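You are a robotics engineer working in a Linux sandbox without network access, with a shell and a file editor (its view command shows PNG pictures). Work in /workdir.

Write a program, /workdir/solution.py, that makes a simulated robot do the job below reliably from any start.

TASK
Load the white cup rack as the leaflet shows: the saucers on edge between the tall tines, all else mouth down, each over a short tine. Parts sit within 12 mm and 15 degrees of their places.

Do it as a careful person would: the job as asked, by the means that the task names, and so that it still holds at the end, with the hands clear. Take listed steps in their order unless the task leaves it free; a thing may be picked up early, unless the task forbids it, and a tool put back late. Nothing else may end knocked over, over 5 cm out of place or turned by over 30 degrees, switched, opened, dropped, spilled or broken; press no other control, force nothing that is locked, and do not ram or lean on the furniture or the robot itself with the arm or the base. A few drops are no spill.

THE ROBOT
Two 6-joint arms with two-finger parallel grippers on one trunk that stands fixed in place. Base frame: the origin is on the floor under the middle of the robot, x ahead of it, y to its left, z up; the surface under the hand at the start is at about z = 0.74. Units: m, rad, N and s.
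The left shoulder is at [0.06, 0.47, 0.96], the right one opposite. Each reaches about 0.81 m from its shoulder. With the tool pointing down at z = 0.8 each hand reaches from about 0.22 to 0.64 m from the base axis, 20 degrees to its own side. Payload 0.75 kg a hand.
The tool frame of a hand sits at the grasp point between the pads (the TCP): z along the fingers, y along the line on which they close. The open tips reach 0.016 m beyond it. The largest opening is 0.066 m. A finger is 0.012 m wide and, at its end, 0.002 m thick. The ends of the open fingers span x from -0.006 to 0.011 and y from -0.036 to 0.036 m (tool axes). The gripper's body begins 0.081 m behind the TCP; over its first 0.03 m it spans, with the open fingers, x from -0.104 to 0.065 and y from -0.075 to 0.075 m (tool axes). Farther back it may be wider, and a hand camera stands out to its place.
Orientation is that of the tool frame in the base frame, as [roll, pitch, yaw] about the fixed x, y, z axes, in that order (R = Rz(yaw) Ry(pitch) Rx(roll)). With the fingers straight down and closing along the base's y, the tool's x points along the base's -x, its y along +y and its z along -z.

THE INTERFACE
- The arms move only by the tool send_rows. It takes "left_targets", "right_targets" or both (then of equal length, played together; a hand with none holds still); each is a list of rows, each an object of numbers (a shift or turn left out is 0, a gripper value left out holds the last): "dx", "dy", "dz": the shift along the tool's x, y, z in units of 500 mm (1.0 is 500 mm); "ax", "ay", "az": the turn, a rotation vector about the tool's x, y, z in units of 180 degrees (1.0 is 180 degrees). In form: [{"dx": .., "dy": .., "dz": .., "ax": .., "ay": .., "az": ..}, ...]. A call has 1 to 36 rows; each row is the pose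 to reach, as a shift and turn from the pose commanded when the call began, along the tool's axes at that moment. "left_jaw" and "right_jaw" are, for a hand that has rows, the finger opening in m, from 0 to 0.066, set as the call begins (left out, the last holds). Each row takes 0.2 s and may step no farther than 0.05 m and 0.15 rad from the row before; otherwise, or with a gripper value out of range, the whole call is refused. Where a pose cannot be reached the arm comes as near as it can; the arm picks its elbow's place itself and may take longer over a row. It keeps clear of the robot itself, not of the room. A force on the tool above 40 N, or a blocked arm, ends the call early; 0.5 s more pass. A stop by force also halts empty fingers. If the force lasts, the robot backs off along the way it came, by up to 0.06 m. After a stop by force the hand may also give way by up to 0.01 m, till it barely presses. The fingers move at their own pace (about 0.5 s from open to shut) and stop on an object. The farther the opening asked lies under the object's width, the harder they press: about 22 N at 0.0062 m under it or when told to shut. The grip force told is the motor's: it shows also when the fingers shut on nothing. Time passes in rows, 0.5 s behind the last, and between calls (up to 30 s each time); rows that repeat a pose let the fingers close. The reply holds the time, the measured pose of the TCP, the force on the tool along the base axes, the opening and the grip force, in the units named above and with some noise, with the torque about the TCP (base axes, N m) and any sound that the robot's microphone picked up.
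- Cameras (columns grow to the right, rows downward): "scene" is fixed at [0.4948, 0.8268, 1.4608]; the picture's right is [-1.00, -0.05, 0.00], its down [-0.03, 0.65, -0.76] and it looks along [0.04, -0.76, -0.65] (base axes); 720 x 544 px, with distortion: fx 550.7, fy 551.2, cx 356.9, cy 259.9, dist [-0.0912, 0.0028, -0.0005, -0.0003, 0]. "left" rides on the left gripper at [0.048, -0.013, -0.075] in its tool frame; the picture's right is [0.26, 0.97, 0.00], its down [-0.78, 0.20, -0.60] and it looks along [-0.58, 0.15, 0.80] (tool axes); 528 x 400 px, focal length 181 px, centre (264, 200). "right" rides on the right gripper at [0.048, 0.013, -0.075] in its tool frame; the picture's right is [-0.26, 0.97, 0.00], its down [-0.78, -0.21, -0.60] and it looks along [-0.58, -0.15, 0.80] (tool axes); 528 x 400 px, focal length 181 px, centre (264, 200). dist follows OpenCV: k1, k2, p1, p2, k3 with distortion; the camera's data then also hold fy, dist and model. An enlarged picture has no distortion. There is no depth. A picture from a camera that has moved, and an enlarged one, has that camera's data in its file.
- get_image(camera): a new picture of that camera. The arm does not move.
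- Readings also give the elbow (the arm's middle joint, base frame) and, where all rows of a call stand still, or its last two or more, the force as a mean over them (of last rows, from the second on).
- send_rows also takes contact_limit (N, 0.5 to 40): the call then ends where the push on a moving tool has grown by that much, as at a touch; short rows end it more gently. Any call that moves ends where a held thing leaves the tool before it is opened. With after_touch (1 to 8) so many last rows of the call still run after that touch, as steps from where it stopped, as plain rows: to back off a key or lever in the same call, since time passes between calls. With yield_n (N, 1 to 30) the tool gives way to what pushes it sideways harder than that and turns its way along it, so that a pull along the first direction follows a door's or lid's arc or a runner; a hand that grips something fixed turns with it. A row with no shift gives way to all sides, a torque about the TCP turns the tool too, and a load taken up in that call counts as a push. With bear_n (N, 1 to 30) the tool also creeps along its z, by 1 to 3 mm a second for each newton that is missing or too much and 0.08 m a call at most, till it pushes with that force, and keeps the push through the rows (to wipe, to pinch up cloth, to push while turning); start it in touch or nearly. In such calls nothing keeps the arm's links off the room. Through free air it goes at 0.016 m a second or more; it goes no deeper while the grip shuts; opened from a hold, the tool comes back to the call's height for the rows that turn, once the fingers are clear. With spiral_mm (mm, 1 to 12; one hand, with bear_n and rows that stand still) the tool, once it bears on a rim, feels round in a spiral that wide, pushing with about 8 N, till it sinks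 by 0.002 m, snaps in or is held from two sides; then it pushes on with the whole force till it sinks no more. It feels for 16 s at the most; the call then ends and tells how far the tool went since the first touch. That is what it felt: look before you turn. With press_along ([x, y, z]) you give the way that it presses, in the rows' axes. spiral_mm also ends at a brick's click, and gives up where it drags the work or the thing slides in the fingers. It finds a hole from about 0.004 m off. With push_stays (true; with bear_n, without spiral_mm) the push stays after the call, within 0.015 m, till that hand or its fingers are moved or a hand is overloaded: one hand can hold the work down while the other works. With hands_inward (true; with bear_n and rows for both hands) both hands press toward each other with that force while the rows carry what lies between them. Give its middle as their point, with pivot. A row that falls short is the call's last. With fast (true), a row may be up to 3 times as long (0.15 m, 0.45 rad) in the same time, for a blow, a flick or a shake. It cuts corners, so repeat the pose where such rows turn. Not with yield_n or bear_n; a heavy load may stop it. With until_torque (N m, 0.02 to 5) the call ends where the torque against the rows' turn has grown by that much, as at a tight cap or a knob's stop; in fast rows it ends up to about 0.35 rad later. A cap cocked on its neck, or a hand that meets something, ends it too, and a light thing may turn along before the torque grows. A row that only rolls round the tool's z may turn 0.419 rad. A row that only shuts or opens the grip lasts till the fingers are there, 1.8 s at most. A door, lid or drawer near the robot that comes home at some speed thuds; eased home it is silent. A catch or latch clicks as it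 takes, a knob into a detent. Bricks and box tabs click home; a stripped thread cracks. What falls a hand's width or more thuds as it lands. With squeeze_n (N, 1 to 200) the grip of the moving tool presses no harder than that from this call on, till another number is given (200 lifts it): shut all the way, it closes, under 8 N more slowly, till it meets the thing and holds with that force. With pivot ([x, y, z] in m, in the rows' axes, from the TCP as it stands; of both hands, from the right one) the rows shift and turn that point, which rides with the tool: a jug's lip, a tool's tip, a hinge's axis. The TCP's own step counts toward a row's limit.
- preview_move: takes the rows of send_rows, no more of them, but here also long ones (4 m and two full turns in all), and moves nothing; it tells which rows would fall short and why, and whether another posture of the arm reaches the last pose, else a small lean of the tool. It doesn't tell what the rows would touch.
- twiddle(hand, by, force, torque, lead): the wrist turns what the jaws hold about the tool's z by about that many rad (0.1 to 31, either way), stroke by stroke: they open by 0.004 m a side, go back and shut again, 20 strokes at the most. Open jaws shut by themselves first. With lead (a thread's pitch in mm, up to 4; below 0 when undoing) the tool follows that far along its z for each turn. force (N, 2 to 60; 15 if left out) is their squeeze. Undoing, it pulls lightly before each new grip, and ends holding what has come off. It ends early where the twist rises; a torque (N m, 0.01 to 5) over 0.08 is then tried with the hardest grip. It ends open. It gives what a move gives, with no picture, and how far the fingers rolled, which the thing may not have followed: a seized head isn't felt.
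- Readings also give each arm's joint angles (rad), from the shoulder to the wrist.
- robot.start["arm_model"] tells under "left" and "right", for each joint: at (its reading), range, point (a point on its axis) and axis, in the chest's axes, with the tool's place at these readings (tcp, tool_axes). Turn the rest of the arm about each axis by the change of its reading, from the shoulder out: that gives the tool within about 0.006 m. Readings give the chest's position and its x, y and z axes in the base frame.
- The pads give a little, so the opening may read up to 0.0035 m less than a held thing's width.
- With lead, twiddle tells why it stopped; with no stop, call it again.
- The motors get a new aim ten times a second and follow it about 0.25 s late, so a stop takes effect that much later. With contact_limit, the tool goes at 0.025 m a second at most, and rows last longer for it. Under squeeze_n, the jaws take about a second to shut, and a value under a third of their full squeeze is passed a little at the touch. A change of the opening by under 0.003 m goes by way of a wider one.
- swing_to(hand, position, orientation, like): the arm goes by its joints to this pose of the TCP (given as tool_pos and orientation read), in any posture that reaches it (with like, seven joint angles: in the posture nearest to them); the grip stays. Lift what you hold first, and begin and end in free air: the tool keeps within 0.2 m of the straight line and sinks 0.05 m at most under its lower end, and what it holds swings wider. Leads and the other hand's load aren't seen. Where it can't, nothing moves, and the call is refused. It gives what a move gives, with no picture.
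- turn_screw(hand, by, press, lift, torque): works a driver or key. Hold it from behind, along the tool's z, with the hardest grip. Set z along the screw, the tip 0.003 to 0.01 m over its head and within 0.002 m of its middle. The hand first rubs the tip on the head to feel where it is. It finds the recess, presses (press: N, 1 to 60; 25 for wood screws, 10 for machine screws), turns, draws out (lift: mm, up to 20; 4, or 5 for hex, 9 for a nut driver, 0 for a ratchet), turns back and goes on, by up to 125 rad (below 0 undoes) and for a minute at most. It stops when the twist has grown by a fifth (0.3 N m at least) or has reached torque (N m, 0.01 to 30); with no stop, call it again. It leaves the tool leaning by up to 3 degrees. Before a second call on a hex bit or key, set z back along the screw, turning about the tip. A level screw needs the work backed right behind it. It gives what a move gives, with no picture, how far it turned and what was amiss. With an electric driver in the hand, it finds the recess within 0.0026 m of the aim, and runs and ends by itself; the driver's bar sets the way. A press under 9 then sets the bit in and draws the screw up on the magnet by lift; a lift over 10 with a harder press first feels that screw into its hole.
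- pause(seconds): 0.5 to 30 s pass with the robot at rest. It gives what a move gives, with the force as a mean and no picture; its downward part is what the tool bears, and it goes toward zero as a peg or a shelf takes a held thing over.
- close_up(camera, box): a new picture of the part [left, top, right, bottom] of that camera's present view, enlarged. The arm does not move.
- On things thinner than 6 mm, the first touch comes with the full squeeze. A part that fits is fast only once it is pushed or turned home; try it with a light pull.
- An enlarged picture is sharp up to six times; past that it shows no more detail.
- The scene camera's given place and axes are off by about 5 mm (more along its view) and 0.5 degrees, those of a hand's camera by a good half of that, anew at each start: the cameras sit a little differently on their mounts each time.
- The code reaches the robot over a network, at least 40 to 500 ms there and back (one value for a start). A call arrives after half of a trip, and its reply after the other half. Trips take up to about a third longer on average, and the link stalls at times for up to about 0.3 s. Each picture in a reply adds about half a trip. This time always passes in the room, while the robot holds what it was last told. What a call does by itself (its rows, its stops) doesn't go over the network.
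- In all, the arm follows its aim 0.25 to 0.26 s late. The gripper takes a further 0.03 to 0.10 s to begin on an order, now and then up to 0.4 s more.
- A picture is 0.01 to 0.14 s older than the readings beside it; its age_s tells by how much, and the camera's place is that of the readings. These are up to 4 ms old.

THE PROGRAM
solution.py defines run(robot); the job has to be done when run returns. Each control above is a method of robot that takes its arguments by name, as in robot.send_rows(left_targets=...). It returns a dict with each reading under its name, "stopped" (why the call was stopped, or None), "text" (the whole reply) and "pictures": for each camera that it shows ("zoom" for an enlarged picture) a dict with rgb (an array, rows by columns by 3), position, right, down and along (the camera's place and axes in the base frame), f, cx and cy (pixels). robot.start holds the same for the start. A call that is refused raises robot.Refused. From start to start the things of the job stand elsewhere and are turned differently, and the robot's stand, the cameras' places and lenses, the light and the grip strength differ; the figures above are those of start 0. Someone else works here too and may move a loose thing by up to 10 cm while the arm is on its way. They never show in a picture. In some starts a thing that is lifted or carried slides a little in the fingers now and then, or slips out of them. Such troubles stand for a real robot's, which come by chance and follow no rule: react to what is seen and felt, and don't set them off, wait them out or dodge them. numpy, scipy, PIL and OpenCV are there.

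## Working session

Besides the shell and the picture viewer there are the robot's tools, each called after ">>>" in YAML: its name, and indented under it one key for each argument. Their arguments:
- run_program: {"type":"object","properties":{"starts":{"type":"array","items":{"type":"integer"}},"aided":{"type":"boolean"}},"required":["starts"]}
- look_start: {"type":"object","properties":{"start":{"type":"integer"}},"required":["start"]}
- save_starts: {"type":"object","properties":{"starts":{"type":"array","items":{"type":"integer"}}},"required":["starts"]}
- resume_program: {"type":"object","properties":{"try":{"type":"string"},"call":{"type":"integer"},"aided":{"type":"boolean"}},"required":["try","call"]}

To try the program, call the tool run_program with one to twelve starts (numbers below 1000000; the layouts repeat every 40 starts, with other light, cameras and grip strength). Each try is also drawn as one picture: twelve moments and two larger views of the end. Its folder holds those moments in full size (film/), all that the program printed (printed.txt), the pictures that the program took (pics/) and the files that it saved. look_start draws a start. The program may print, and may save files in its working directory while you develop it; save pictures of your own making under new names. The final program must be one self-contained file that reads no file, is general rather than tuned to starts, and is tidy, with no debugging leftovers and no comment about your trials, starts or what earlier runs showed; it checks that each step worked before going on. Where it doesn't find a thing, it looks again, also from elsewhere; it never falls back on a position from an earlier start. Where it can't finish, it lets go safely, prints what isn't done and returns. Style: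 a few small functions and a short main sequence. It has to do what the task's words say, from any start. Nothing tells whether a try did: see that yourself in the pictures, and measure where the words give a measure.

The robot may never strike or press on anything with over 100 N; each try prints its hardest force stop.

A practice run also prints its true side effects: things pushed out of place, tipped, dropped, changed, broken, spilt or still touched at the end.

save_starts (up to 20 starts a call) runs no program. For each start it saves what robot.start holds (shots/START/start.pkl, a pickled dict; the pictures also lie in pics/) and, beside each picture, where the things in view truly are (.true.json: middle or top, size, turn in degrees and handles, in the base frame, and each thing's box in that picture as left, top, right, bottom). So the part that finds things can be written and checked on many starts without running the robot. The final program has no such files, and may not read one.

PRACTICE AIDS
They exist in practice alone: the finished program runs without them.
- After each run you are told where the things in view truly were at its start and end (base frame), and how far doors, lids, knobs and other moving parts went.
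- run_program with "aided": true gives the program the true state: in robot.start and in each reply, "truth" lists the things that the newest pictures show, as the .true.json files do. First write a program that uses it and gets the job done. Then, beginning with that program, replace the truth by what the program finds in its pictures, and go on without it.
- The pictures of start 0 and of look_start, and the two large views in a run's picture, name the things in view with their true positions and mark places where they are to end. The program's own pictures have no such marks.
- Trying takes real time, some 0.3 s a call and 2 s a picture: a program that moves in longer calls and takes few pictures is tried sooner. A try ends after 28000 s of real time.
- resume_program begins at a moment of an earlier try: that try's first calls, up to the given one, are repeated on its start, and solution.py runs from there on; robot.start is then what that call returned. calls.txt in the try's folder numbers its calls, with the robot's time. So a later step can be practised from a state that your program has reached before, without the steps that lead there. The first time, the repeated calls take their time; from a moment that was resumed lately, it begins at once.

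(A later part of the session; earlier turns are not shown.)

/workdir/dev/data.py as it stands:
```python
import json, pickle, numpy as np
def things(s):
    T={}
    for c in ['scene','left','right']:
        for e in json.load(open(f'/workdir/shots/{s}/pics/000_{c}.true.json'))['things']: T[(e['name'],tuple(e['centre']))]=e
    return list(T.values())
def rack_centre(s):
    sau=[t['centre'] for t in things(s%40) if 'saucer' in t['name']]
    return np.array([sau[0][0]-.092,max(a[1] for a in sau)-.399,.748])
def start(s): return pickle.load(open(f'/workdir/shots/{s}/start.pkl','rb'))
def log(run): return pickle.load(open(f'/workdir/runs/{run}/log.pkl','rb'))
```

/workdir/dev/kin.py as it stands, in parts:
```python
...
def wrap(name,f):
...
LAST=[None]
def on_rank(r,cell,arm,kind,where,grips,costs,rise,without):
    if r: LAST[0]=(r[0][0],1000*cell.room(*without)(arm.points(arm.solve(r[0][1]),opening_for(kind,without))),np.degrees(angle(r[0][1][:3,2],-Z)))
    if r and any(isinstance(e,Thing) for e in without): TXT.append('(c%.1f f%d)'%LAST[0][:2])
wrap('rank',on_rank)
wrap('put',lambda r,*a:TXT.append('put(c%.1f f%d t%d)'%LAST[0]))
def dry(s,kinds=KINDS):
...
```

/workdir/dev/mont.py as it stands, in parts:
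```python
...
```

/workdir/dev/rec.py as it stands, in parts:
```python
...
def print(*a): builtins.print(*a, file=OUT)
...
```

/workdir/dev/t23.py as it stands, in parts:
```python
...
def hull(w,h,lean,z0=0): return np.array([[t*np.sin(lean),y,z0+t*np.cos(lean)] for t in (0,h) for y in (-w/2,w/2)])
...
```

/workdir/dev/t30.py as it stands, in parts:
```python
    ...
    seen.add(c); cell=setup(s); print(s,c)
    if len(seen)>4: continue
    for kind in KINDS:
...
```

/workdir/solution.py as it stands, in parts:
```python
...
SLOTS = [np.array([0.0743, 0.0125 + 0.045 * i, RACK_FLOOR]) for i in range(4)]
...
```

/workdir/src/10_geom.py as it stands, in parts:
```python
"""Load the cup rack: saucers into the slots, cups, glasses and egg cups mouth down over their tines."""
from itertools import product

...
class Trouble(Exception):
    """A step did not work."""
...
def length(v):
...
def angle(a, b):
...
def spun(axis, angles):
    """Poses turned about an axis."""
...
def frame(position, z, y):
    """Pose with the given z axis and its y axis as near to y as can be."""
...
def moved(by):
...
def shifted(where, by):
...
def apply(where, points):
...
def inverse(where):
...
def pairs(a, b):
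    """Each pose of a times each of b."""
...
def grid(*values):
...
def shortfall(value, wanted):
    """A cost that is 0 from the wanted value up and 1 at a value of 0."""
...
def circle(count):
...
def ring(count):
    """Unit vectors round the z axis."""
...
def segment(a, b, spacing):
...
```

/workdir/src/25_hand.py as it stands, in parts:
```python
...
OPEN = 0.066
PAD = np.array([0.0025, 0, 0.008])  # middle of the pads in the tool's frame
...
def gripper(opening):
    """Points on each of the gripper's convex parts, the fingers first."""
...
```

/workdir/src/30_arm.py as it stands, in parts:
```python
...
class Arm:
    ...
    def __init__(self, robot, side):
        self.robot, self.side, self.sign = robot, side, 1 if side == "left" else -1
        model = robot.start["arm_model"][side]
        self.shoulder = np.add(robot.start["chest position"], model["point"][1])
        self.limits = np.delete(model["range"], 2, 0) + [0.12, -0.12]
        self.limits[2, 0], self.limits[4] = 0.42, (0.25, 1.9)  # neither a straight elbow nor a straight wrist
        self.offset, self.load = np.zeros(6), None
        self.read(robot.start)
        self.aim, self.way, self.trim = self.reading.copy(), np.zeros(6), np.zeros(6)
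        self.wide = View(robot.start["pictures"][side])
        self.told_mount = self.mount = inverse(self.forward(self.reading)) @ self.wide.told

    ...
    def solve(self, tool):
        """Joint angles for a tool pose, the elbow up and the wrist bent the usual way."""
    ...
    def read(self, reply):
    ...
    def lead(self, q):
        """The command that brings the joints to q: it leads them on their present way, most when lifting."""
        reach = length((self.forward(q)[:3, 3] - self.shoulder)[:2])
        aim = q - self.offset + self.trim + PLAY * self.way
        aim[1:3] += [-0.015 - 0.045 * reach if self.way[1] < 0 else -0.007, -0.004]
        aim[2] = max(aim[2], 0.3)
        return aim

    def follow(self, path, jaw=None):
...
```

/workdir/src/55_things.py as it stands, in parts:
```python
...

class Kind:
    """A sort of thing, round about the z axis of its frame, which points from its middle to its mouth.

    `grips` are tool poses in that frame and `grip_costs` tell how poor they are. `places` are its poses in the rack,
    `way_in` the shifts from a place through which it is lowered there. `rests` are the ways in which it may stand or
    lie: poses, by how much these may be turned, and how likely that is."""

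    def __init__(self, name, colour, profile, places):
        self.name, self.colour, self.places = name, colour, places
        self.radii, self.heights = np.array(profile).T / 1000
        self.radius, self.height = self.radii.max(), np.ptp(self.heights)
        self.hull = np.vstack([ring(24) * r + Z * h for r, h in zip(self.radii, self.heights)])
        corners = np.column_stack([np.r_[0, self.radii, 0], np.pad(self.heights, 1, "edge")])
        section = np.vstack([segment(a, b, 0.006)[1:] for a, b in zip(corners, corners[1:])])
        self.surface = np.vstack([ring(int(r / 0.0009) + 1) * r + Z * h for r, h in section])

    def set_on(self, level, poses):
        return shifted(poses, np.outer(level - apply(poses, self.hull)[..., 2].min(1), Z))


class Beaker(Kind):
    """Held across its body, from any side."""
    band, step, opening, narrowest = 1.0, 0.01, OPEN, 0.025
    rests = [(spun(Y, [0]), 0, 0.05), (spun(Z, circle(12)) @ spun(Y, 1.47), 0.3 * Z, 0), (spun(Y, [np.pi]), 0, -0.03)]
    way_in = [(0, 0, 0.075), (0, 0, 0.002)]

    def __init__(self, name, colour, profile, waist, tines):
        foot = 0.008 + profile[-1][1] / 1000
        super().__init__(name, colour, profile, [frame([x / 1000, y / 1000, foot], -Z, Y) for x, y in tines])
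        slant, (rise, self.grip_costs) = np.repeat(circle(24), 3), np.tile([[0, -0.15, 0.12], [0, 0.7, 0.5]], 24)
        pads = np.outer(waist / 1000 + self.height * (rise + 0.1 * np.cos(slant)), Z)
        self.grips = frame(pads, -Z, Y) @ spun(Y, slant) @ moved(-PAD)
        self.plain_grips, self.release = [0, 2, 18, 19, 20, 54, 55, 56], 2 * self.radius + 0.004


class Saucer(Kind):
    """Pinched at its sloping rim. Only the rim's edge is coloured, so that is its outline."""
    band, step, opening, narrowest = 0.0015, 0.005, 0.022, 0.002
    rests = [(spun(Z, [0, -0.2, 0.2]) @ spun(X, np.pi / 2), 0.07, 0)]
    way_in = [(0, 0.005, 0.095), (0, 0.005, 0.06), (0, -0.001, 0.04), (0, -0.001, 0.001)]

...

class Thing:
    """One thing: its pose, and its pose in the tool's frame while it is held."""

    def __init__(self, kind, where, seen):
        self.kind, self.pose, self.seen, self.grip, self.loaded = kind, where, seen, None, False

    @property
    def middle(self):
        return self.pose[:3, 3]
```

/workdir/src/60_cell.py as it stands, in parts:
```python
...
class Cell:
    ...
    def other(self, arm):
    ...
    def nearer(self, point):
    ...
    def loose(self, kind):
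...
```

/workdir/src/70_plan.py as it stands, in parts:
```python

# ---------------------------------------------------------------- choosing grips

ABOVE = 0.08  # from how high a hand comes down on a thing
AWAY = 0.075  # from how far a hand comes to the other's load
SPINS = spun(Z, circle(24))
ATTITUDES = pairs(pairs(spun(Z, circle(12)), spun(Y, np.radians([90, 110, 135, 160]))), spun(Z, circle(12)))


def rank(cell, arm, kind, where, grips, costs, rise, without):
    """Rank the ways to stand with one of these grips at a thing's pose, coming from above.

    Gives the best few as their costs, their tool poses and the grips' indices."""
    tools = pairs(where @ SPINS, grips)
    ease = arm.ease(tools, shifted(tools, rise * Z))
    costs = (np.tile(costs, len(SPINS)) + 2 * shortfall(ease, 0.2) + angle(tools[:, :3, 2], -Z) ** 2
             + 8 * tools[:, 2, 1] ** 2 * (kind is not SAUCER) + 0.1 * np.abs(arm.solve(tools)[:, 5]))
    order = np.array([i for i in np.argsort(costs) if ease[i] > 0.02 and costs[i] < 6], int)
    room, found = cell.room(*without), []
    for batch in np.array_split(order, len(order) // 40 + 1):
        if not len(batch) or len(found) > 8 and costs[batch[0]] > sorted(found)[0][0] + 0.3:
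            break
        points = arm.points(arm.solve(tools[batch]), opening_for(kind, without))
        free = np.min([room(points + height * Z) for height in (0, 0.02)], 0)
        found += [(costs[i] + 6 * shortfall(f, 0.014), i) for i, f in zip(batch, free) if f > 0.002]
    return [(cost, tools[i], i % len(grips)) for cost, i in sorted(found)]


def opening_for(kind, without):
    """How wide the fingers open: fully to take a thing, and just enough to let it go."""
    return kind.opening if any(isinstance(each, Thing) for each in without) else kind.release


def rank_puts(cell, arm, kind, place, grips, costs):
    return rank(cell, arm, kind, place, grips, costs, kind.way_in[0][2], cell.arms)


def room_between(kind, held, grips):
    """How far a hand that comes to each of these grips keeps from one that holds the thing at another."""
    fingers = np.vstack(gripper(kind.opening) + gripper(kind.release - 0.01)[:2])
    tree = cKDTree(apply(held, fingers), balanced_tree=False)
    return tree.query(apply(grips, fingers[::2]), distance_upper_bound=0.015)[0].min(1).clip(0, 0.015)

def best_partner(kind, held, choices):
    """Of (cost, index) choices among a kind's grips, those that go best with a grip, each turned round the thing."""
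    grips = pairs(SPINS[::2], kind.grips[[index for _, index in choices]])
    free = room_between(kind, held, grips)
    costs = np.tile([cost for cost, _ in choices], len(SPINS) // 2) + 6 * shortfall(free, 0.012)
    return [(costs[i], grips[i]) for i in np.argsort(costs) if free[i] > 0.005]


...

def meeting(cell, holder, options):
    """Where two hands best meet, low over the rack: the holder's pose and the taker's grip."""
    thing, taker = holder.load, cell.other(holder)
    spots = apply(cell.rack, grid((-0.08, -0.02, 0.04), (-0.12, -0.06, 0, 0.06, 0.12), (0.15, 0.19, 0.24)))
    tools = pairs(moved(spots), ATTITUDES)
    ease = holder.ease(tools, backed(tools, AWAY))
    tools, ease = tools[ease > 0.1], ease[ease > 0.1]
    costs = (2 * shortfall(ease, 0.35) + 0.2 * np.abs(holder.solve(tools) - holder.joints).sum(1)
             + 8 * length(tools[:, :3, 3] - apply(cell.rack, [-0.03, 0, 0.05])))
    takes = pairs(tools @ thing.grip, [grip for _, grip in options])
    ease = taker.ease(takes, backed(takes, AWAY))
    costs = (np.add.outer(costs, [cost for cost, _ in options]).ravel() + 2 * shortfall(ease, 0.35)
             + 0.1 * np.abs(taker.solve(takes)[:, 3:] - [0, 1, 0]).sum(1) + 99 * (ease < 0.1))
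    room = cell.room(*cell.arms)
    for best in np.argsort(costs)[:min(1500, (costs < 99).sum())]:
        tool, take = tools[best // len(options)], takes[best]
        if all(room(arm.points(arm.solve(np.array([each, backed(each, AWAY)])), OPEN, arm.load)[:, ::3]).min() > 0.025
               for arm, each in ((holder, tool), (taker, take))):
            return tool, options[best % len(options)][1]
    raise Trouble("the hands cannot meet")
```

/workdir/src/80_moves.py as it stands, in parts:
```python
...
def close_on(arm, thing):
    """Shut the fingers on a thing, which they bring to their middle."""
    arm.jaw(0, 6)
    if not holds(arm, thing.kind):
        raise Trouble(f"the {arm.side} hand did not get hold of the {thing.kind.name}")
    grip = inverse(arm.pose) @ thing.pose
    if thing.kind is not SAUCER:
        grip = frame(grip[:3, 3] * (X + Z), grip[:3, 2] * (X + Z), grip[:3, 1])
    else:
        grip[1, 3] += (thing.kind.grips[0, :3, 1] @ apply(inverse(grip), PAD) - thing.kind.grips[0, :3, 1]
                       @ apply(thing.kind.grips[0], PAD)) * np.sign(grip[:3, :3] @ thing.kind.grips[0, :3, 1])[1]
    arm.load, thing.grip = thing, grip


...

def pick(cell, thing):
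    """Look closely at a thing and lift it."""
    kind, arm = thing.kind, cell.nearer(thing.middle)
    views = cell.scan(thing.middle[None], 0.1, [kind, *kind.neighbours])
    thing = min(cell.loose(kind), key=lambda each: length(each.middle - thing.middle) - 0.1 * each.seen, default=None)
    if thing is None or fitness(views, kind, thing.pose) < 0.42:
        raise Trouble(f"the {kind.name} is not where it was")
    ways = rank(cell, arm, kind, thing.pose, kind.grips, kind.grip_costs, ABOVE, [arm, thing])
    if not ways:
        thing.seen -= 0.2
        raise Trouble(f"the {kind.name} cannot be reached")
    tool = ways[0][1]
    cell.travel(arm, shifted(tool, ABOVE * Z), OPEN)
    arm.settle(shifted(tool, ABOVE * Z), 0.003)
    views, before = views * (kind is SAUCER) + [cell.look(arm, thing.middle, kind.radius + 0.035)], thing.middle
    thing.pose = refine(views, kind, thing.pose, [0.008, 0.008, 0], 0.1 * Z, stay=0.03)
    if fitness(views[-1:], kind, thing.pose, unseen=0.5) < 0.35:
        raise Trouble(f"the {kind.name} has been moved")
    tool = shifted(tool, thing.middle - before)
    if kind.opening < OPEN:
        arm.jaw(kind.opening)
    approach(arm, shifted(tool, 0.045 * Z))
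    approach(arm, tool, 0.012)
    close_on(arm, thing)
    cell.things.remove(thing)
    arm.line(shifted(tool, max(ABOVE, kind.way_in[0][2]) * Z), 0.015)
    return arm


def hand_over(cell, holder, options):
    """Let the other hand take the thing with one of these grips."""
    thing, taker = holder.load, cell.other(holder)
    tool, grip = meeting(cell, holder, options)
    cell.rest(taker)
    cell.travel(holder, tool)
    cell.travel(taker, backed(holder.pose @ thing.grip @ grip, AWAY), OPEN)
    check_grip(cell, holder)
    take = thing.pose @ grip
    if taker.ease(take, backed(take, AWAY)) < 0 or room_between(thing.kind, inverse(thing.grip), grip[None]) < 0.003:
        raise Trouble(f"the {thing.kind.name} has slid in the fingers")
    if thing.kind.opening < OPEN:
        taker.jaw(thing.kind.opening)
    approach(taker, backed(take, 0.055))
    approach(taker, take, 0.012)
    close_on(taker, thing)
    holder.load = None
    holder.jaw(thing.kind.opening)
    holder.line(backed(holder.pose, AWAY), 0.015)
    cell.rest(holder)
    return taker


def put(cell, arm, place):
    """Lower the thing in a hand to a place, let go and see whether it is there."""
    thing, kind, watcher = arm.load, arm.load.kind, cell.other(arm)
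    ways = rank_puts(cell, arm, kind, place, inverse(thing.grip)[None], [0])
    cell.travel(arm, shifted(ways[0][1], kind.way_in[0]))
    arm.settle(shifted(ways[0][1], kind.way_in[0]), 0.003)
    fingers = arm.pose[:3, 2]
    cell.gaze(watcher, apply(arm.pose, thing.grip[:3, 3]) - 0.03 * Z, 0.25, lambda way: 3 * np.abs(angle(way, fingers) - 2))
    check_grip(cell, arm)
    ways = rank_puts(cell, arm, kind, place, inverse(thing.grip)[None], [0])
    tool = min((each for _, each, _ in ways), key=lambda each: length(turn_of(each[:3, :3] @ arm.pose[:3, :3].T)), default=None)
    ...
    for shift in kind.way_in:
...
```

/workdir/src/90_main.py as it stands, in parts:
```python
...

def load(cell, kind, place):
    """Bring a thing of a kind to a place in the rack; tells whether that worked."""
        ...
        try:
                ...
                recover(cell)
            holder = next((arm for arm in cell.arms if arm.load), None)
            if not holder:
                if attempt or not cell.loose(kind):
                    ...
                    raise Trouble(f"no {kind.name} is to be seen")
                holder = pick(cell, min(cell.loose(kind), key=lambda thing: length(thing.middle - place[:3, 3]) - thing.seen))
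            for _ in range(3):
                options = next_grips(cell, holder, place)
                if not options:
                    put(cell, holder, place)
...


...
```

```bash
cd /workdir; python3 - <<'EOF'
import re
p='src/30_arm.py'; s=open(p).read()
s=s.replace('''        self.limits = np.delete(model["range"], 2, 0) + [0.12, -0.12]
        self.limits[2, 0], self.limits[4] = 0.42, (0.25, 1.9)  # neither a straight elbow nor a straight wrist
''','''        self.range = np.delete(model["range"], 2, 0)
        self.limits = self.range + [0.12, -0.12]
        self.limits[1, 1] = self.range[1, 1]
        self.limits[2, 0], self.limits[4] = 0.42, (0.25, 1.9)  # neither a straight elbow nor a straight wrist
''')
s=s.replace('''        aim[2] = max(aim[2], 0.3)
        return aim
''','''        aim[2] = max(aim[2], 0.3)
        return aim.clip(*(self.range + [0.003, -0.003]).T)
''')
open(p,'w').write(s)
p='src/70_plan.py'; s=open(p).read()
a=s.index('def best_partner'); b=s.index('def meeting')
s=s[:a]+'''def partners(kind, held, choices):
    """Turn each (cost, grip) choice round the thing; gives those that leave room for a grip, the best first."""
    if not choices:
        return []
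    grips = pairs(SPINS[::2], [grip for _, grip in choices])
    free = room_between(kind, held, grips)
    costs = np.tile([cost for cost, _ in choices], len(SPINS) // 2) + 6 * shortfall(free, 0.012) + HANDOVER
    return [(costs[i], grips[i]) for i in np.argsort(costs) if free[i] > 0.005]


def final_grips(cell, arm, kind, place):
    """The best few grips with which an arm can put a thing at a place, and their costs."""
    best = {}
    for cost, _, index in rank_puts(cell, arm, kind, place, kind.grips, kind.grip_costs):
        best.setdefault(index, (cost, kind.grips[index]))
    return list(best.values())[:6]


def next_grips(cell, holder, place):
    """The grips with which the other hand should take a thing on its way to a place; none if it can be put there."""
    kind, held = holder.load.kind, inverse(holder.load.grip)
    own, others = (final_grips(cell, arm, kind, place) for arm in (holder, cell.other(holder)))
    on_the_way = [(cost + kind.grip_costs[index], kind.grips[index]) for index in kind.plain_grips
                  for cost, _ in partners(kind, kind.grips[index], own)[:1]]
    options = partners(kind, held, others + on_the_way)
    direct = rank_puts(cell, holder, kind, place, held[None], [0])
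    if direct and not (options and options[0][0] < direct[0][0]):
        return []
    if not options:
        raise Trouble(f"there is no way to bring the {kind.name} to its place")
    return [(cost, grip) for cost, grip in options[:6] if cost < options[0][0] + 1]


'''+s[b:]
s=s.replace('''SPINS = spun''','''HANDOVER = 2  # what it costs to change hands
SPINS = spun''')
open(p,'w').write(s)
EOF
cd dev; export OMP_NUM_THREADS=1 OPENBLAS_NUM_THREADS=1; (timeout 550 python3 kin.py 0 > /tmp/k0.txt 2>&1 &  timeout 550 python3 kin.py 24 > /tmp/k24.txt 2>&1; wait); cat /tmp/k0.txt /tmp/k24.txt
```

```text
0 aucer ok 1s (c0.2 f12) l0@19 put(c1.7 f8 t46)
0 aucer ok 1s (c0.2 f12) l0@19 put(c1.7 f8 t46)
0 aucer ok 1s (c0.2 f12) l0@19 put(c0.5 f12 t32)
0 aucer ok 1s (c0.1 f20) l0@11 put(c0.5 f12 t32)
0 o cup ok 3s (c0.0 f17) l0/10@0 r134/-6@66 put(c1.0 f13 t45)
0 o cup ok 5s (c0.1 f18) l0/10@0 r90/4@35 l165/-8@79 put(c0.4 f11 t15)
0 o cup ok 4s (c0.0 f32) l0/10@0 r90/4@45 l180/0@90 put(c0.1 f14 t0)
0 o cup ok 9s (c0.0 f32) l0/10@0 r90/4@45 l165/-8@79 put(c0.8 f9 t14)
there is no way to bring the shot glass to its place
there is no way to bring the shot glass to its place
there is no way to bring the shot glass to its place
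there is no way to bring the shot glass to its place
there is no way to bring the shot glass to its place
there is no way to bring the shot glass to its place
0 glass FAIL 4s (c0.3 f14) r29/5@29
there is no way to bring the shot glass to its place
there is no way to bring the shot glass to its place
there is no way to bring the shot glass to its place
there is no way to bring the shot glass to its place
there is no way to bring the shot glass to its place
there is no way to bring the shot glass to its place
0 glass FAIL 3s
0 glass ok 2s l135/-4@57 put(c1.4 f10 t45)
0 glass ok 2s (c0.0 f30) r0/5@0 l90/0@44 r165/-14@79 put(c0.1 f14 t14)
0 g cup ok 2s (c0.0 f22) r0/7@0 l150/0@80 put(c0.3 f15 t29)
0 g cup ok 3s (c0.0 f22) r0/7@0 l90/2@45 r180/-7@69 put(c0.7 f9 t0)
0 g cup ok 2s (c0.0 f24) r0/7@0 l165/-1@77 put(c0.4 f11 t15)
0 g cup ok 3s (c0.0 f24) r0/7@0 l150/0@80 put(c4.6 f2 t29)
0 cpu 47 {'rows': 4568, 'calls': 397}
Traceback (most recent call last):
  File "/workdir/dev/kin.py", line 54, in <module>
    for s in sys.argv[1:]: dry(int(s))
                           ~~~^^^^^^^^
  File "/workdir/dev/kin.py", line 39, in dry
    k=KINDS_BY[t['name']]; c=np.array(t['centre'])
      ~~~~~~~~^^^^^^^^^^^
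KeyError: 'cup rack'
```

```bash
cd /workdir/dev; python3 - <<'EOF'
import data,collections
c=collections.Counter()
for s in range(40):
    for t in data.things(s):
        c[t['name']]+=1
        if t['name'] not in ('espresso saucer','espresso cup','shot glass','egg cup'): print(s,t)
print(c)
EOF
sed -i 's/if len(seen)>4: continue/if s not in (0,24): continue/' t30.py;  export OMP_NUM_THREADS=1 OPENBLAS_NUM_THREADS=1; timeout 550 python3 t30.py
```

```text
24 {'name': 'cup rack', 'centre': [0.578, 0.0, 0.793], 'size': [0.377, 0.29, 0.09], 'yaw': -90.0, 'tilt': 0, 'foot_top_z': [0.748, 0.838], 'box': [272, 124, 497, 261]}
26 {'name': 'cup rack', 'centre': [0.428, 0.05, 0.793], 'size': [0.377, 0.29, 0.09], 'yaw': -90.0, 'tilt': 0, 'foot_top_z': [0.748, 0.838], 'box': [266, 0, 528, 221]}
Counter({'espresso saucer': 160, 'espresso cup': 160, 'egg cup': 160, 'shot glass': 158, 'cup rack': 2})
0 (np.float64(0.53), np.float64(0.05), np.float64(0.75))
   aucer [74. 12. 69.] l n26 c2.0 30 f10 e0.20 r n4 c6.2 15 f3 e0.02 0.3s
   aucer [74. 57. 69.] l n22 c1.2 30 f14 e0.31 r n0 0.1s
   aucer [ 74. 102.  69.] l n30 c0.5 15 f15 e0.33 r n0 0.1s
   aucer [ 74. 148.  69.] l n20 c0.5 15 f15 e0.45 r n0 0.1s
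   o cup [-33.  53.  35.] l n48 c0.1 180/0 f13 e0.23 r n17 c1.7 135/-6 f13 e0.11 0.4s
   o cup [-33. 142.  35.] l n110 c0.8 165/0 f9 e0.46 r n0 1.0s
   o cup [-99.  53.  35.] l n32 c0.1 180/0 f14 e0.43 r n10 c4.9 150/0 f2 e0.14 0.6s
   o cup [-99. 142.  35.] l n99 c1.5 165/-8 f9 e0.44 r n0 1.4s
   glass [ 99. -65.  38.] l n0 r n13 c1.4 135/-4 f14 e0.07 0.1s
   glass [  99. -142.   38.] l n0 r n27 c1.5 150/-14 f10 e0.15 0.2s
   glass [ 33. -65.  38.] l n8 c1.4 135/-4 f10 e0.12 r n28 c0.3 150/-5 f22 e0.18 0.5s
   glass [  33. -142.   38.] l n0 r n33 c0.2 165/-5 f12 e0.18 0.2s
   g cup [-33. -65.  30.] l n28 c0.3 150/0 f15 e0.27 r n34 c0.1 165/-1 f16 e0.18 0.4s
   g cup [ -33. -142.   30.] l n7 c3.6 135/-6 f6 e0.08 r n82 c0.5 165/-1 f11 e0.19 0.7s
   g cup [-99. -65.  30.] l n25 c0.4 165/-1 f11 e0.17 r n42 c0.3 165/-1 f11 e0.29 0.5s
   g cup [ -99. -142.   30.] l n8 c4.6 150/0 f2 e0.13 r n145 c1.5 165/-1 f8 e0.14 2.0s
1 (np.float64(0.43), np.float64(0.0), np.float64(0.75))
2 (np.float64(0.53), np.float64(-0.1), np.float64(0.75))
3 (np.float64(0.53), np.float64(-0.05), np.float64(0.75))
4 (np.float64(0.43), np.float64(0.05), np.float64(0.75))
6 (np.float64(0.48), np.float64(-0.05), np.float64(0.75))
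7 (np.float64(0.43), np.float64(-0.05), np.float64(0.75))
10 (np.float64(0.53), np.float64(0.0), np.float64(0.75))
11 (np.float64(0.48), np.float64(0.0), np.float64(0.75))
19 (np.float64(0.48), np.float64(0.05), np.float64(0.75))
24 (np.float64(0.58), np.float64(0.0), np.float64(0.75))
   aucer [74. 12. 69.] l n0 r n12 c3.5 30 f10 e0.03 0.1s
   aucer [74. 58. 69.] l n2 c4.8 45 f10 e0.02 r n0 0.0s
   aucer [ 74. 102.  69.] l n24 c2.0 30 f10 e0.19 r n0 0.2s
   aucer [ 74. 148.  69.] l n22 c1.2 30 f14 e0.26 r n0 0.2s
   o cup [-33.  54.  35.] l n27 c0.3 150/0 f13 e0.32 r n14 c1.5 135/-6 f13 e0.15 0.4s
   o cup [-33. 142.  35.] l n85 c0.8 165/0 f9 e0.18 r n0 0.9s
   o cup [-99.  54.  35.] l n11 c0.2 165/0 f14 e0.29 r n15 c2.9 150/-7 f8 e0.07 0.5s
   o cup [-99. 142.  35.] l n99 c1.9 165/-8 f8 e0.45 r n0 1.7s
   glass [ 99. -65.  38.] l n0 r n5 c2.5 119/-2 f12 e0.05 0.1s
   glass [  99. -142.   38.] l n0 r n14 c3.2 135/-13 f6 e0.14 0.3s
   glass [ 33. -65.  38.] l n0 r n32 c0.5 150/-5 f25 e0.13 0.3s
   glass [  33. -142.   38.] l n0 r n25 c0.6 150/-5 f11 e0.19 0.2s
   g cup [-33. -65.  30.] l n10 c2.5 135/-6 f10 e0.08 r n33 c0.2 165/-1 f16 e0.16 0.4s
   g cup [ -33. -142.   30.] l n0 r n66 c0.5 165/-1 f11 e0.18 0.6s
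   g cup [-99. -65.  30.] l n5 c5.2 150/0 f2 e0.11 r n41 c0.2 180/-1 f13 e0.14 0.8s
   g cup [ -99. -142.   30.] l n0 r n151 c1.8 165/-1 f8 e0.11 1.6s
34 (np.float64(0.48), np.float64(-0.1), np.float64(0.75))
```

```bash
cd /workdir/dev; sed -i "s/k=KINDS_BY\[t\['name'\]\]; c=/if t['name']=='cup rack': continue\n        k=KINDS_BY[t['name']]; c=/" kin.py; cat > t32.py <<'EOF'
exec(open('/workdir/dev/lib.py').read())
for kind in (GLASS,EGG_CUP,CUP):
    print(kind.name); idx=[3*i for i in range(24)]
    print('     ',' '.join('%3d'%(i*5) for i in idx[7:18]))
    for i in idx:
        free=room_between(kind,kind.grips[i],pairs(SPINS,kind.grips[idx[7:18]])).reshape(24,-1).max(0)
        print('%4d '%(i*5),' '.join('%3d'%(f*1000) for f in free))
    if kind is EGG_CUP: break
EOF
export OMP_NUM_THREADS=1 OPENBLAS_NUM_THREADS=1; timeout 550 python3 t32.py
```

```text
shot glass
      105 120 135 150 165 180 195 210 225 240 255
   0   15  15  15  15  15  15  15  15  15  15  14
  15   12  14  15  15  15  15  15  15  15  14  12
  30    7  13  14  15  15  15  15  15  14  12   6
  45    4   9  13  14  15  15  15  15  13   9   4
  60    1   6   9  12  13  15  15  13   9   5   1
  75    1   1   4   7  12  14  12   9   5   1   1
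  90    1   1   1   3   6  10   7   3   1   1   1
 105    0   1   1   1   2   3   2   1   1   1   0
 120    1   1   1   1   1   1   1   1   1   1   1
 135    1   1   0   1   1   1   1   1   0   1   1
 150    1   1   1   0   1   1   2   1   1   1   1
 165    4   1   2   1   1   1   0   1   1   1   3
 180    3   1   1   1   1   0   1   1   1   1   2
 195    3   1   1   2   1   1   0   2   1   1   3
 210    1   1   1   1   0   1   1   0   1   1   1
 225    1   1   0   1   1   1   1   1   0   1   1
 240    0   1   1   1   1   1   1   1   1   0   1
 255    0   1   1   1   2   2   1   1   1   1   0
 270    1   1   1   3   6  10   7   3   1   1   1
 285    1   1   4   8  12  14  12   9   5   1   1
 300    1   7   9  12  13  15  15  13   9   6   1
 315    4  10  14  14  15  15  15  15  13   9   4
 330    7  13  14  15  15  15  15  15  14  12   7
 345   12  14  15  15  15  15  15  15  15  14  12
egg cup
      105 120 135 150 165 180 195 210 225 240 255
   0   15  15  15  15  15  15  15  15  15  15  14
  15   11  15  15  15  15  15  15  15  15  14  11
  30    6  12  14  15  15  15  15  15  14  12   6
  45    4   9  12  14  15  15  15  15  12   8   4
  60    1   6   8  12  14  15  15  12   8   4   1
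  75    1   1   4   6  11  14  11   9   4   1   1
  90    1   2   1   3   6  10   7   3   1   1   1
 105    0   1   1   1   2   2   1   1   1   1   0
 120    1   1   0   1   1   1   1   1   1   1   1
 135    1   1   0   1   1   1   1   1   0   1   1
 150    2   1   1   0   1   1   1   0   1   1   1
 165    4   1   1   1   1   1   0   1   1   1   2
 180    2   1   1   1   1   0   1   1   1   1   3
 195    3   1   1   1   1   1   0   1   1   1   2
 210    1   1   1   1   1   1   1   0   1   1   1
 225    1   1   0   1   1   1   1   1   0   1   1
 240    1   1   1   1   1   1   1   1   1   0   1
 255    0   1   1   1   1   3   1   1   1   1   1
 270    1   2   1   3   6  10   7   3   1   1   1
 285    1   1   4   7  12  14  11   9   4   1   1
 300    1   6   8  12  14  15  15  12   8   5   1
 315    4   9  12  14  15  15  15  15  12   9   4
 330    6  12  14  15  15  15  15  15  14  12   6
 345   11  15  15  15  15  15  15  15  15  14  11
```

```bash
cd /workdir/dev; cat > t32.py <<'EOF'
exec(open('/workdir/dev/lib.py').read())
def G(phi,h): return frame(np.multiply.outer(np.asarray(h)/1000,Z),-Z,Y)@spun(Y,np.radians(phi))@moved(-PAD)
cols=np.arange(120,181,15)
for kind,hs in ((GLASS,((12,-12),(14,-14),(0,-14),(8,-8))),(EGG_CUP,((13,-6),)),(CUP,((16,-8),))):
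  for h1,h2 in hs:
    print(kind.name,h1,h2,cols)
    for p in range(60,151,15):
        F=room_between(kind,G(p,h1),pairs(SPINS,G(cols,np.full(len(cols),h2)))).reshape(24,-1)
        print('%4d '%p,' '.join('%3d@%3d'%(f*1000,15*a) for f,a in zip(F.max(0),F.argmax(0))))
EOF
export OMP_NUM_THREADS=1 OPENBLAS_NUM_THREADS=1; timeout 550 python3 t32.py; python3 - <<'EOF'
import data,collections,numpy as np
c=collections.defaultdict(list)
for s in range(40): c[tuple(data.rack_centre(s)[:2].round(2).tolist())].append(s)
for k in sorted(c): print(k,c[k])
EOF
```

```text
shot glass 12 -12 [120 135 150 165 180]
  60   15@ 75  15@ 60  15@ 60  15@ 75  15@ 75
  75   13@ 90  15@ 90  15@ 90  15@ 90  15@ 90
  90   11@180  10@180  11@ 90  14@270  15@ 90
 105    7@180   6@180   6@180   5@  0   7@  0
 120    2@180   2@180   2@ 75   2@  0   5@  0
 135    3@180   2@180   1@ 60   1@  0   1@ 75
 150    1@300   1@180   1@285   1@240   1@105
shot glass 14 -14 [120 135 150 165 180]
  60   15@  0  15@ 30  15@ 30  15@ 45  15@ 45
  75   15@ 75  15@ 30  15@ 75  15@ 90  15@ 90
  90   15@180  14@180  14@270  15@ 90  15@ 90
 105   10@180  10@180   9@180   8@180  11@  0
 120    5@180   4@180   3@180   2@285   4@  0
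 135    1@180   1@180   1@180   2@180   2@255
 150    1@300   1@ 60   1@ 60   1@150   1@  0
shot glass 0 -14 [120 135 150 165 180]
  60   11@ 90  15@ 90  14@270  15@ 90  15@ 90
  75    4@ 75   9@ 90  12@270  13@270  15@ 90
  90    2@180   2@180   5@ 90   9@ 90  14@270
 105    2@180   1@  0   2@180   3@285   2@105
 120    1@180   1@210   1@ 90   2@105   2@ 90
 135    2@180   1@300   1@ 60   1@105   2@105
 150    1@180   1@180   1@ 60   1@105   1@105
shot glass 8 -8 [120 135 150 165 180]
  60   13@ 90  15@ 90  15@ 90  15@ 90  15@ 90
  75    6@ 75  11@ 90  13@270  14@270  15@ 90
  90    4@180   3@105   6@ 90  10@ 90  14@270
 105    2@180   1@180   2@ 90   3@ 75   2@  0
 120    2@180   2@180   2@180   2@285   3@270
 135    1@180   1@180   1@255   1@300   2@180
 150    1@ 60   1@270   1@285   1@ 75   1@300
egg cup 13 -6 [120 135 150 165 180]
  60   15@ 90  15@ 75  15@ 90  15@ 90  15@ 90
  75    9@ 75  14@ 90  15@ 90  15@ 90  15@ 90
  90    6@180   5@180   8@ 90  13@ 90  15@ 90
 105    3@180   3@180   3@  0   4@  0   4@ 90
 120    1@180   1@180   2@180   3@ 75   2@  0
 135    1@300   2@180   1@150   1@270   1@270
 150    1@270   1@180   1@180   1@270   1@180
espresso cup 16 -8 [120 135 150 165 180]
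  60   15@ 60  15@ 60  15@ 60  15@ 60  15@ 60
  75   14@ 90  15@ 75  15@ 90  15@ 90  15@ 90
  90   11@180  10@180  14@ 90  15@ 90  15@ 90
 105    7@180   6@180   6@180   5@  0   7@  0
 120    2@180   2@180   1@195   2@  0   5@  0
 135    2@180   2@180   1@105   1@ 60   1@ 60
 150    1@ 60   1@180   2@240   1@ 60   1@105
(0.43, -0.05) [7, 8, 21, 29, 32, 36]
(0.43, 0.0) [1, 9, 16]
(0.43, 0.05) [4, 18, 26]
(0.48, -0.1) [34, 35]
(0.48, -0.05) [6, 12, 13]
(0.48, 0.0) [11, 30, 38, 39]
(0.48, 0.05) [19, 20, 25, 27, 37]
(0.53, -0.1) [2, 14]
(0.53, -0.05) [3, 15, 17, 22, 23, 28, 31]
(0.53, 0.0) [10]
(0.53, 0.05) [0, 5, 33]
(0.58, 0.0) [24]
```

```bash
cd /workdir; python3 - <<'EOF'
p='src/10_geom.py'; s=open(p).read()
s=s.replace('from itertools import product','from functools import cache\nfrom itertools import product')
open(p,'w').write(s)

p='src/55_things.py'; s=open(p).read()
a=s.index('class Kind:'); b=s.index('class Thing:')
s=s[:a]+'''class Kind:
    """A sort of thing, round about the z axis of its frame, which points from its middle to its mouth.

    `grips` are tool poses in that frame and `grip_costs` tell how poor they are. `places` are its poses in the rack,
    `way_in` the shifts from a place through which it is lowered there. `rests` are the ways in which it may stand or
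    lie: poses, by how much these may be turned, and how likely that is."""

    def __init__(self, name, colour, profile, places, pads, costs):
        self.name, self.colour, self.places = name, colour, places
        self.radii, self.heights = np.array(profile).T / 1000
        self.radius, self.height = self.radii.max(), np.ptp(self.heights)
        self.hull = np.vstack([ring(24) * r + Z * h for r, h in zip(self.radii, self.heights)])
        corners = np.column_stack([np.r_[0, self.radii, 0], np.pad(self.heights, 1, "edge")])
        section = np.vstack([segment(a, b, 0.006)[1:] for a, b in zip(corners, corners[1:])])
        self.surface = np.vstack([ring(int(r / 0.0009) + 1) * r + Z * h for r, h in section])
        self.grips, self.grip_costs = pairs(pads, spun(Z, [0, np.pi]) @ moved(-PAD)), np.repeat(costs, 2)

    def set_on(self, level, poses):
        return shifted(poses, np.outer(level - apply(poses, self.hull)[..., 2].min(1), Z))


class Beaker(Kind):
    """Held across its body, from any side and at one of three heights."""
    band, step, opening, narrowest = 1.0, 0.01, OPEN, 0.025
    rests = [(spun(Y, [0]), 0, 0.05), (spun(Z, circle(12)) @ spun(Y, 1.47), 0.3 * Z, 0), (spun(Y, [np.pi]), 0, -0.03)]
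    way_in = [(0, 0, 0.075), (0, 0, 0.002)]

    def __init__(self, name, colour, profile, heights, tines):
        places = [frame([x / 1000, y / 1000, 0.008 + profile[-1][1] / 1000], -Z, Y) for x, y in tines]
        slant, height = grid(np.linspace(0, np.pi, 13), heights).T
        pads = frame(np.outer(height / 1000, Z), -Z, Y) @ spun(Y, slant)
        beyond = (heights[1] - height) * np.cos(slant)
        super().__init__(name, colour, profile, places, pads, 0.3 * (height != heights[1]) + 0.05 * beyond.clip(0))
        self.release = 2 * self.radius + 0.004


class Saucer(Kind):
    """Pinched at its sloping rim. Only the rim's edge is coloured, so that is its outline."""
    band, step, opening, narrowest, release = 0.0015, 0.005, 0.022, 0.002, 0.016
    rests = [(spun(Z, [0, -0.2, 0.2]) @ spun(X, np.pi / 2), 0.07, 0)]
    way_in = [(0, 0.005, 0.095), (0, 0.005, 0.06), (0, -0.001, 0.04), (0, -0.001, 0.001)]
    pinch = frame([0.041, 0, 0.0016], [-1, 0, -0.21], Z)

    def __init__(self):
        slant = np.radians(np.arange(-45, 46, 15))
        super().__init__("saucer", teal, [(32, -7), (57.5, 4), (57.5, 7)],
                         [frame([0.0743, y / 1000, 0.069], -Y, X) for y in SLOTS], self.pinch @ spun(Y, slant),
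                         1.5 * slant ** 2)
        self.hull = self.hull[24:]


SAUCER = Saucer()
CUP = Beaker("espresso cup", teal, [(17, -27), (24, -10), (27.5, 27)], (-6, 5, 15), grid((-33, -99), (53.5, 141.5)))
GLASS = Beaker("shot glass", glassy, [(17, -30), (23, 30)], (-13, 0, 13), grid((99, 33), (-65, -142)))
EGG_CUP = Beaker("egg cup", yellow, [(15, -22), (21, -8), (23.5, 22)], (-5, 3, 11), grid((-33, -99), (-65, -142)))
SAUCER.neighbours, CUP.neighbours, GLASS.neighbours, EGG_CUP.neighbours = [CUP], [], [EGG_CUP], []
KINDS = SAUCER, CUP, GLASS, EGG_CUP  # in the leaflet's order


'''+s[b:]
open(p,'w').write(s)

p='src/70_plan.py'; s=open(p).read()
b=s.index('def meeting')
s='''
# ---------------------------------------------------------------- choosing grips

ABOVE = 0.08  # from how high a hand comes down on a thing
AWAY = 0.075  # from how far a hand comes to the other's load
HANDOVER = 2  # what it costs to change hands
SPINS = spun(Z, circle(24))
ATTITUDES = pairs(pairs(spun(Z, circle(12)), spun(Y, np.radians([90, 110, 135, 160]))), spun(Z, circle(12)))


def stances(arm, room, where, grips, costs, opening, slack=0.3):
    """The ways to come down to a thing's pose with one of these grips that cost at most `slack` more than the best.

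    Gives their costs, their tool poses and their grips' indices, the best first."""
    tools = pairs(where @ SPINS, grips)
    ease, postures = arm.ease(tools, shifted(tools, ABOVE * Z)), arm.solve(tools)
    costs = (np.tile(costs, len(SPINS)) + 2 * shortfall(ease, 0.2) + angle(tools[:, :3, 2], -Z) ** 2
             + 8 * tools[:, 2, 1] ** 2 * (opening > 0.03) + 0.1 * np.abs(postures[:, 5]))
    order, found = np.argsort(np.where(ease > 0.02, costs, np.inf))[:((ease > 0.02) & (costs < 99)).sum()], []
    for batch in (order[first:first + 30] for first in range(0, min(len(order), 600), 30)):
        if found and costs[batch[0]] > min(found)[0] + slack:
            break
        points = arm.points(postures[batch], opening)
        free = np.minimum(room(points), room(points[:, ::2] + 0.02 * Z))
        found += [(costs[i] + 6 * shortfall(each, 0.014), i) for i, each in zip(batch, free) if each > 0.002]
    return [(cost, tools[i], i % len(grips)) for cost, i in sorted(found)]


def put_stances(cell, arm, place):
    return stances(arm, cell.room(*cell.arms), place, inverse(arm.load.grip)[None], [0], arm.load.kind.release)


def passing(kind, held, grips):
    """What it costs to pass a thing from a grip to each of these: the less room between the hands, the more."""
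    hand = np.vstack(gripper(kind.opening) + gripper(kind.release - 0.012)[:2])
    tree = cKDTree(apply(held, hand), balanced_tree=False)
    free = tree.query(apply(grips, hand[::2]), distance_upper_bound=0.015)[0].min(1).clip(0, 0.015)
    return np.where(free > 0.004, HANDOVER + 6 * shortfall(free, 0.015), np.inf)


@cache
def passings(kind):
    """The least cost of passing a thing from each of its grips to each other one."""
    grips = kind.grips[::2]
    costs = [passing(kind, held, pairs(SPINS[:13:2], grips)).reshape(-1, len(grips)).min(0) for held in grips]
    return np.kron(costs, np.ones((2, 2)))


def route(cell, kind, place):
    """For each arm and grip, the least cost of bringing a thing held so to a place, from hand to hand if need be."""
    costs, room = {arm: np.full(len(kind.grips), np.inf) for arm in cell.arms}, cell.room(*cell.arms)
    for arm in cell.arms:
        for cost, _, index in stances(arm, room, place, kind.grips, kind.grip_costs, kind.release, 1.5)[::-1]:
            costs[arm][index] = cost
    for arm in 3 * cell.arms:
        costs[arm] = np.minimum(costs[arm], kind.grip_costs + (passings(kind) + costs[cell.other(arm)]).min(1))
    return costs


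def next_grips(cell, holder, place, onward):
    """The grips with which the other hand should take a thing, and their costs; none if the holder should put it."""
    kind, grips = holder.load.kind, pairs(SPINS[::2], holder.load.kind.grips)
    costs = passing(kind, inverse(holder.load.grip), grips) + np.tile(onward[cell.other(holder)], len(SPINS) // 2)
    direct = put_stances(cell, holder, place)
    if direct and direct[0][0] < costs.min():
        return []
    if costs.min() == np.inf:
        raise Trouble(f"there is no way to bring the {kind.name} to its place")
    return [(costs[i], grips[i]) for i in np.argsort(costs)[:12] if costs[i] < costs.min() + 1]


'''+s[b:]
open(p,'w').write(s)

p='src/80_moves.py'; s=open(p).read()
s=s.replace('''    if thing.kind is not SAUCER:
        grip = frame(grip[:3, 3] * (X + Z), grip[:3, 2] * (X + Z), grip[:3, 1])
    else:
        grip[1, 3] += (thing.kind.grips[0, :3, 1] @ apply(inverse(grip), PAD) - thing.kind.grips[0, :3, 1]
                       @ apply(thing.kind.grips[0], PAD)) * np.sign(grip[:3, :3] @ thing.kind.grips[0, :3, 1])[1]
''','''    if thing.kind is SAUCER:
        grip[1, 3] += (apply(inverse(grip), PAD)[2] - SAUCER.pinch[2, 3]) * np.sign(grip[1, 2])
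    else:
        grip = frame(grip[:3, 3] * (X + Z), grip[:3, 2] * (X + Z), grip[:3, 1])
''')
s=s.replace('''def pick(cell, thing):''','''def pick_stances(cell, thing, onward):
    arm = cell.nearer(thing.middle)
    return stances(arm, cell.room(arm, thing), thing.pose, thing.kind.grips, onward[arm], thing.kind.opening)


def pick(cell, thing, onward):''')
s=s.replace('ways = rank(cell, arm, kind, thing.pose, kind.grips, kind.grip_costs, ABOVE, [arm, thing])','ways = pick_stances(cell, thing, onward)')
s=s.replace('room_between(thing.kind, inverse(thing.grip), grip[None]) < 0.003','passing(thing.kind, inverse(thing.grip), grip[None]) > 99')
s=s.replace('rank_puts(cell, arm, kind, place, inverse(thing.grip)[None], [0])','put_stances(cell, arm, place)')
open(p,'w').write(s)

p='src/90_main.py'; s=open(p).read()
s=s.replace('''            holder = next((arm for arm in cell.arms if arm.load), None)
''','''            holder, onward = next((arm for arm in cell.arms if arm.load), None), route(cell, kind, place)
''')
s=s.replace('''                holder = pick(cell, min(cell.loose(kind), key=lambda thing: length(thing.middle - place[:3, 3]) - thing.seen))
            for _ in range(3):
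                options = next_grips(cell, holder, place)
''','''                holder = pick(cell, easiest(cell, kind, onward), onward)
            for _ in range(6):
                options = next_grips(cell, holder, place, onward)
''')
s=s.replace('''def load(cell, kind, place):''','''def easiest(cell, kind, onward):
    """The loose thing that is seen best and costs least to bring to its place."""
    def cost(thing):
        ways = pick_stances(cell, thing, onward)
        return (ways[0][0] if ways else 99) + 20 * shortfall(thing.seen, 0.6)
    return min(cell.loose(kind), key=cost)


def load(cell, kind, place):''')
open(p,'w').write(s)

p='dev/kin.py'; s=open(p).read()
a=s.index('def on_rank'); b=s.index("wrap('put'")
s=s[:a]+'''def on_st(r,arm,room,where,grips,costs,opening,*a):
    if r: LAST[0]=(r[0][0],1000*room(arm.points(arm.solve(r[0][1]),opening)),np.degrees(angle(r[0][1][:3,2],-Z)))
wrap('stances',on_st)
wrap('pick',lambda r,*a:TXT.append('(c%.1f f%d)'%LAST[0][:2]))
wrap('passing',lambda r,k,h,g:len(g)==1 and TXT.append('[%.1f]'%(r[0]-2)))
'''+s[b:]
open(p,'w').write(s)
EOF
cd dev; export OMP_NUM_THREADS=1 OPENBLAS_NUM_THREADS=1; (timeout 550 python3 kin.py 0 > /tmp/k0.txt 2>&1 &  timeout 550 python3 kin.py 24 > /tmp/k24.txt 2>&1; wait); cat /tmp/k0.txt /tmp/k24.txt
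```

```text
0 aucer ok 2s l30@18 (c2.3 f11) put(c1.6 f10 t61)
0 aucer ok 1s l30@18 (c1.5 f11) put(c0.8 f14 t46)
0 aucer ok 1s l15@19 (c0.7 f19) put(c0.4 f15 t32)
0 aucer ok 1s l15@19 (c0.7 f19) put(c0.4 f15 t32)
0 o cup ok 12s l0/4@0 (c3.4 f14) [0.0] r135/-5@66 put(c1.1 f12 t45)
0 o cup ok 7s l0/4@0 (c5.3 f26) [0.2] r90/5@44 [0.4] l165/-5@79 put(c0.5 f11 t15)
0 o cup ok 7s l0/4@0 (c4.6 f15) [0.2] r90/4@70 [0.0] l180/-5@20 put(c0.1 f17 t0)
0 o cup ok 6s l0/5@0 (c6.4 f27) [1.9] r90/-5@46 [0.3] l180/-6@90 put(c2.0 f5 t0)
0 glass ok 11s r0/12@0 (c7.6 f29) [1.2] l90/12@44 [0.2] r135/-13@104 put(c1.2 f15 t45)
0 glass ok 5s r0/12@0 (c7.4 f35) [1.2] l90/13@44 [0.1] r149/-13@69 put(c1.1 f9 t30)
0 glass ok 3s r29/0@29 (c3.8 f20) [0.4] l134/-13@83 put(c1.2 f11 t45)
0 glass ok 1s r135/-13@50 (c6.6 f4) put(c1.0 f10 t45)
0 g cup ok 12s r0/3@0 (c2.4 f20) [0.0] l149/3@59 put(c0.4 f12 t30)
0 g cup ok 5s r0/3@0 (c5.7 f19) [0.6] l135/-4@66 put(c3.4 f5 t45)
0 g cup ok 6s r0/3@0 (c2.5 f19) [0.0] l165/-5@77 put(c0.2 f14 t15)
0 g cup ok 6s r0/3@0 (c6.3 f20) [0.0] l149/2@79 put(c4.3 f2 t30)
0 cpu 84 {'rows': 4865, 'calls': 406}
24 aucer ok 2s l0@19 (c5.7 f12) [0.0] r30@73 put(c3.1 f10 t61)
24 aucer ok 1s l45@31 (c5.2 f12) put(c3.9 f10 t75)
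24 aucer ok 1s l30@32 (c2.4 f17) put(c1.6 f10 t61)
24 aucer ok 1s l30@32 (c1.5 f19) put(c0.8 f14 t46)
24 o cup ok 9s l0/5@0 (c3.1 f16) [0.0] r135/-6@66 put(c0.8 f12 t45)
24 o cup ok 5s l0/4@0 (c5.3 f14) [2.0] r89/-6@24 [0.3] l180/-6@69 put(c1.5 f8 t0)
24 o cup ok 5s l0/5@0 (c5.0 f27) [0.2] r89/4@52 [0.4] l165/-5@46 put(c0.2 f18 t15)
24 o cup ok 5s l0/4@0 (c6.6 f26) [2.0] r90/-6@24 [0.3] l180/-6@69 put(c2.0 f5 t0)
24 glass ok 8s r0/12@0 (c8.3 f15) [1.2] l90/13@35 [0.1] r119/-13@93 put(c2.1 f17 t60)
24 glass ok 4s r14/12@15 (c10.6 f34) [2.4] l104/12@35 [1.0] r135/-12@74 put(c2.6 f6 t45)
24 glass ok 6s r59/-13@59 (c8.8 f11) [2.1] l180/-13@50 [0.2] r89/0@44 [0.1] l0/12@69 [0.0] r135/0@69 put(c0.7 f19 t45)
24 g cup ok 10s r0/2@0 (c4.4 f19) [0.0] l134/-4@64 put(c2.1 f9 t45)
24 g cup ok 6s r0/11@0 (c5.9 f27) [1.9] l90/-5@24 [1.4] r180/-4@69 put(c0.4 f20 t0)
24 g cup ok 4s r0/11@0 (c5.7 f28) [0.0] l149/-4@80 put(c5.1 f2 t30)
24 g cup ok 5s r0/10@0 (c7.5 f25) [0.4] l90/2@45 [0.5] r180/-4@69 put(c2.0 f5 t0)
24 cpu 73 {'rows': 5534, 'calls': 446}
```

```bash
cd /workdir; df -h . | tail -1; du -sh runs; ls runs/012_start0 runs/012_start0/pics | head -30; head -12 runs/012_start0/calls.txt; cat runs/012_start0/pics/$(ls runs/012_start0/pics | grep json | sed -n 5p); cat dev/mont.py; python3 - <<'EOF'
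import sys; sys.path.insert(0,'dev')
import data
D=data.log('011_start1'); print([ (n,list(o.keys())) for n,k,o in D['log'][:2]]); print(D['log'][3][2].get('truth')[:2] if D['log'][3][2].get('truth') else None)
EOF
```

```text
/dev/vda        252G  2.5G   79G   3% /
863M	runs
runs/012_start0:
calls.txt
film
film.png
log.pkl
out.txt
pics
printed.txt
solution.py

runs/012_start0/pics:
000_left.json
000_left.png
000_right.json
000_right.png
000_scene.json
000_scene.png
005_left.json
005_left.png
008_left.json
008_left.png
011_left.json
011_left.png
013_left.json
013_left.png
016_left.json
016_left.png
018_left.json
018_left.png
021_left.json
1 4.5 s send_rows
2 8.5 s send_rows
3 12.1 s send_rows
4 12.2 s get_image
5 21.3 s send_rows
6 21.4 s get_image
7 27.4 s send_rows
8 27.4 s get_image
9 31.7 s send_rows
10 31.8 s get_image
11 35.4 s send_rows
12 35.5 s get_image
{"position": [0.3347, 0.4035, 1.0162], "right": [0.7858, -0.0818, 0.6131], "down": [-0.6177, -0.1513, 0.7716], "along": [0.0296, -0.9851, -0.1695], "f": 180.8, "cx": 264.0, "cy": 200.0, "age_s": 0.043}import sys, pickle, cv2, numpy as np
def mont(ims, cols, out='/workdir/pics/v.png', labels=None, scale=1):
    h=max(i.shape[0] for i in ims); w=max(i.shape[1] for i in ims); rows=-(-len(ims)//cols)
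    M=np.zeros((rows*h,cols*w,3),np.uint8)
    for k,i in enumerate(ims):
        i=np.ascontiguousarray(i[...,::-1] if i.ndim==3 else np.dstack([i]*3)).copy()
        cv2.putText(i,str(labels[k] if labels else k),(4,18),0,.6,(0,0,255),2)
        M[k//cols*h:k//cols*h+i.shape[0],k%cols*w:k%cols*w+i.shape[1]]=i
    if scale!=1: M=cv2.resize(M,None,fx=scale,fy=scale,interpolation=cv2.INTER_AREA if scale<1 else cv2.INTER_CUBIC)
    cv2.imwrite(out,M)
if __name__=='__main__':
    L=pickle.load(open(sys.argv[1]+'/log.pkl','rb'))['log']
    idx=[int(a) for a in sys.argv[3:]]
    mont([L[i]['pic']['rgb'] for i in idx],int(sys.argv[2]),labels=idx)
[('swing_to', ['stopped', 'text', 't', 'left_tool_pos', 'left_orientation', 'left_force', 'left_wrist_torque', 'left_width', 'left_grasp_force', 'left_joint angles', 'left_elbow', 'right_tool_pos', 'right_orientation', 'right_force', 'right_wrist_torque', 'right_width', 'right_grasp_force', 'right_joint angles', 'right_elbow', 'chest position', 'chest axes', 'truth', 'pictures']), ('swing_to', ['stopped', 'text', 't', 'left_tool_pos', 'left_orientation', 'left_force', 'left_wrist_torque', 'left_width', 'left_grasp_force', 'left_joint angles', 'left_elbow', 'right_tool_pos', 'right_orientation', 'right_force', 'right_wrist_torque', 'right_width', 'right_grasp_force', 'right_joint angles', 'right_elbow', 'chest position', 'chest axes', 'truth', 'pictures'])]
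[{'name': 'espresso saucer', 'centre': [0.52, 0.399, 0.808], 'size': [0.115, 0.115, 0.014], 'yaw': -90.0, 'tilt': 89, 'foot_top_z': [0.75, 0.865]}, {'name': 'espresso saucer', 'centre': [0.52, 0.353, 0.808], 'size': [0.115, 0.115, 0.014], 'yaw': -90.0, 'tilt': 89, 'foot_top_z': [0.75, 0.865]}]
```

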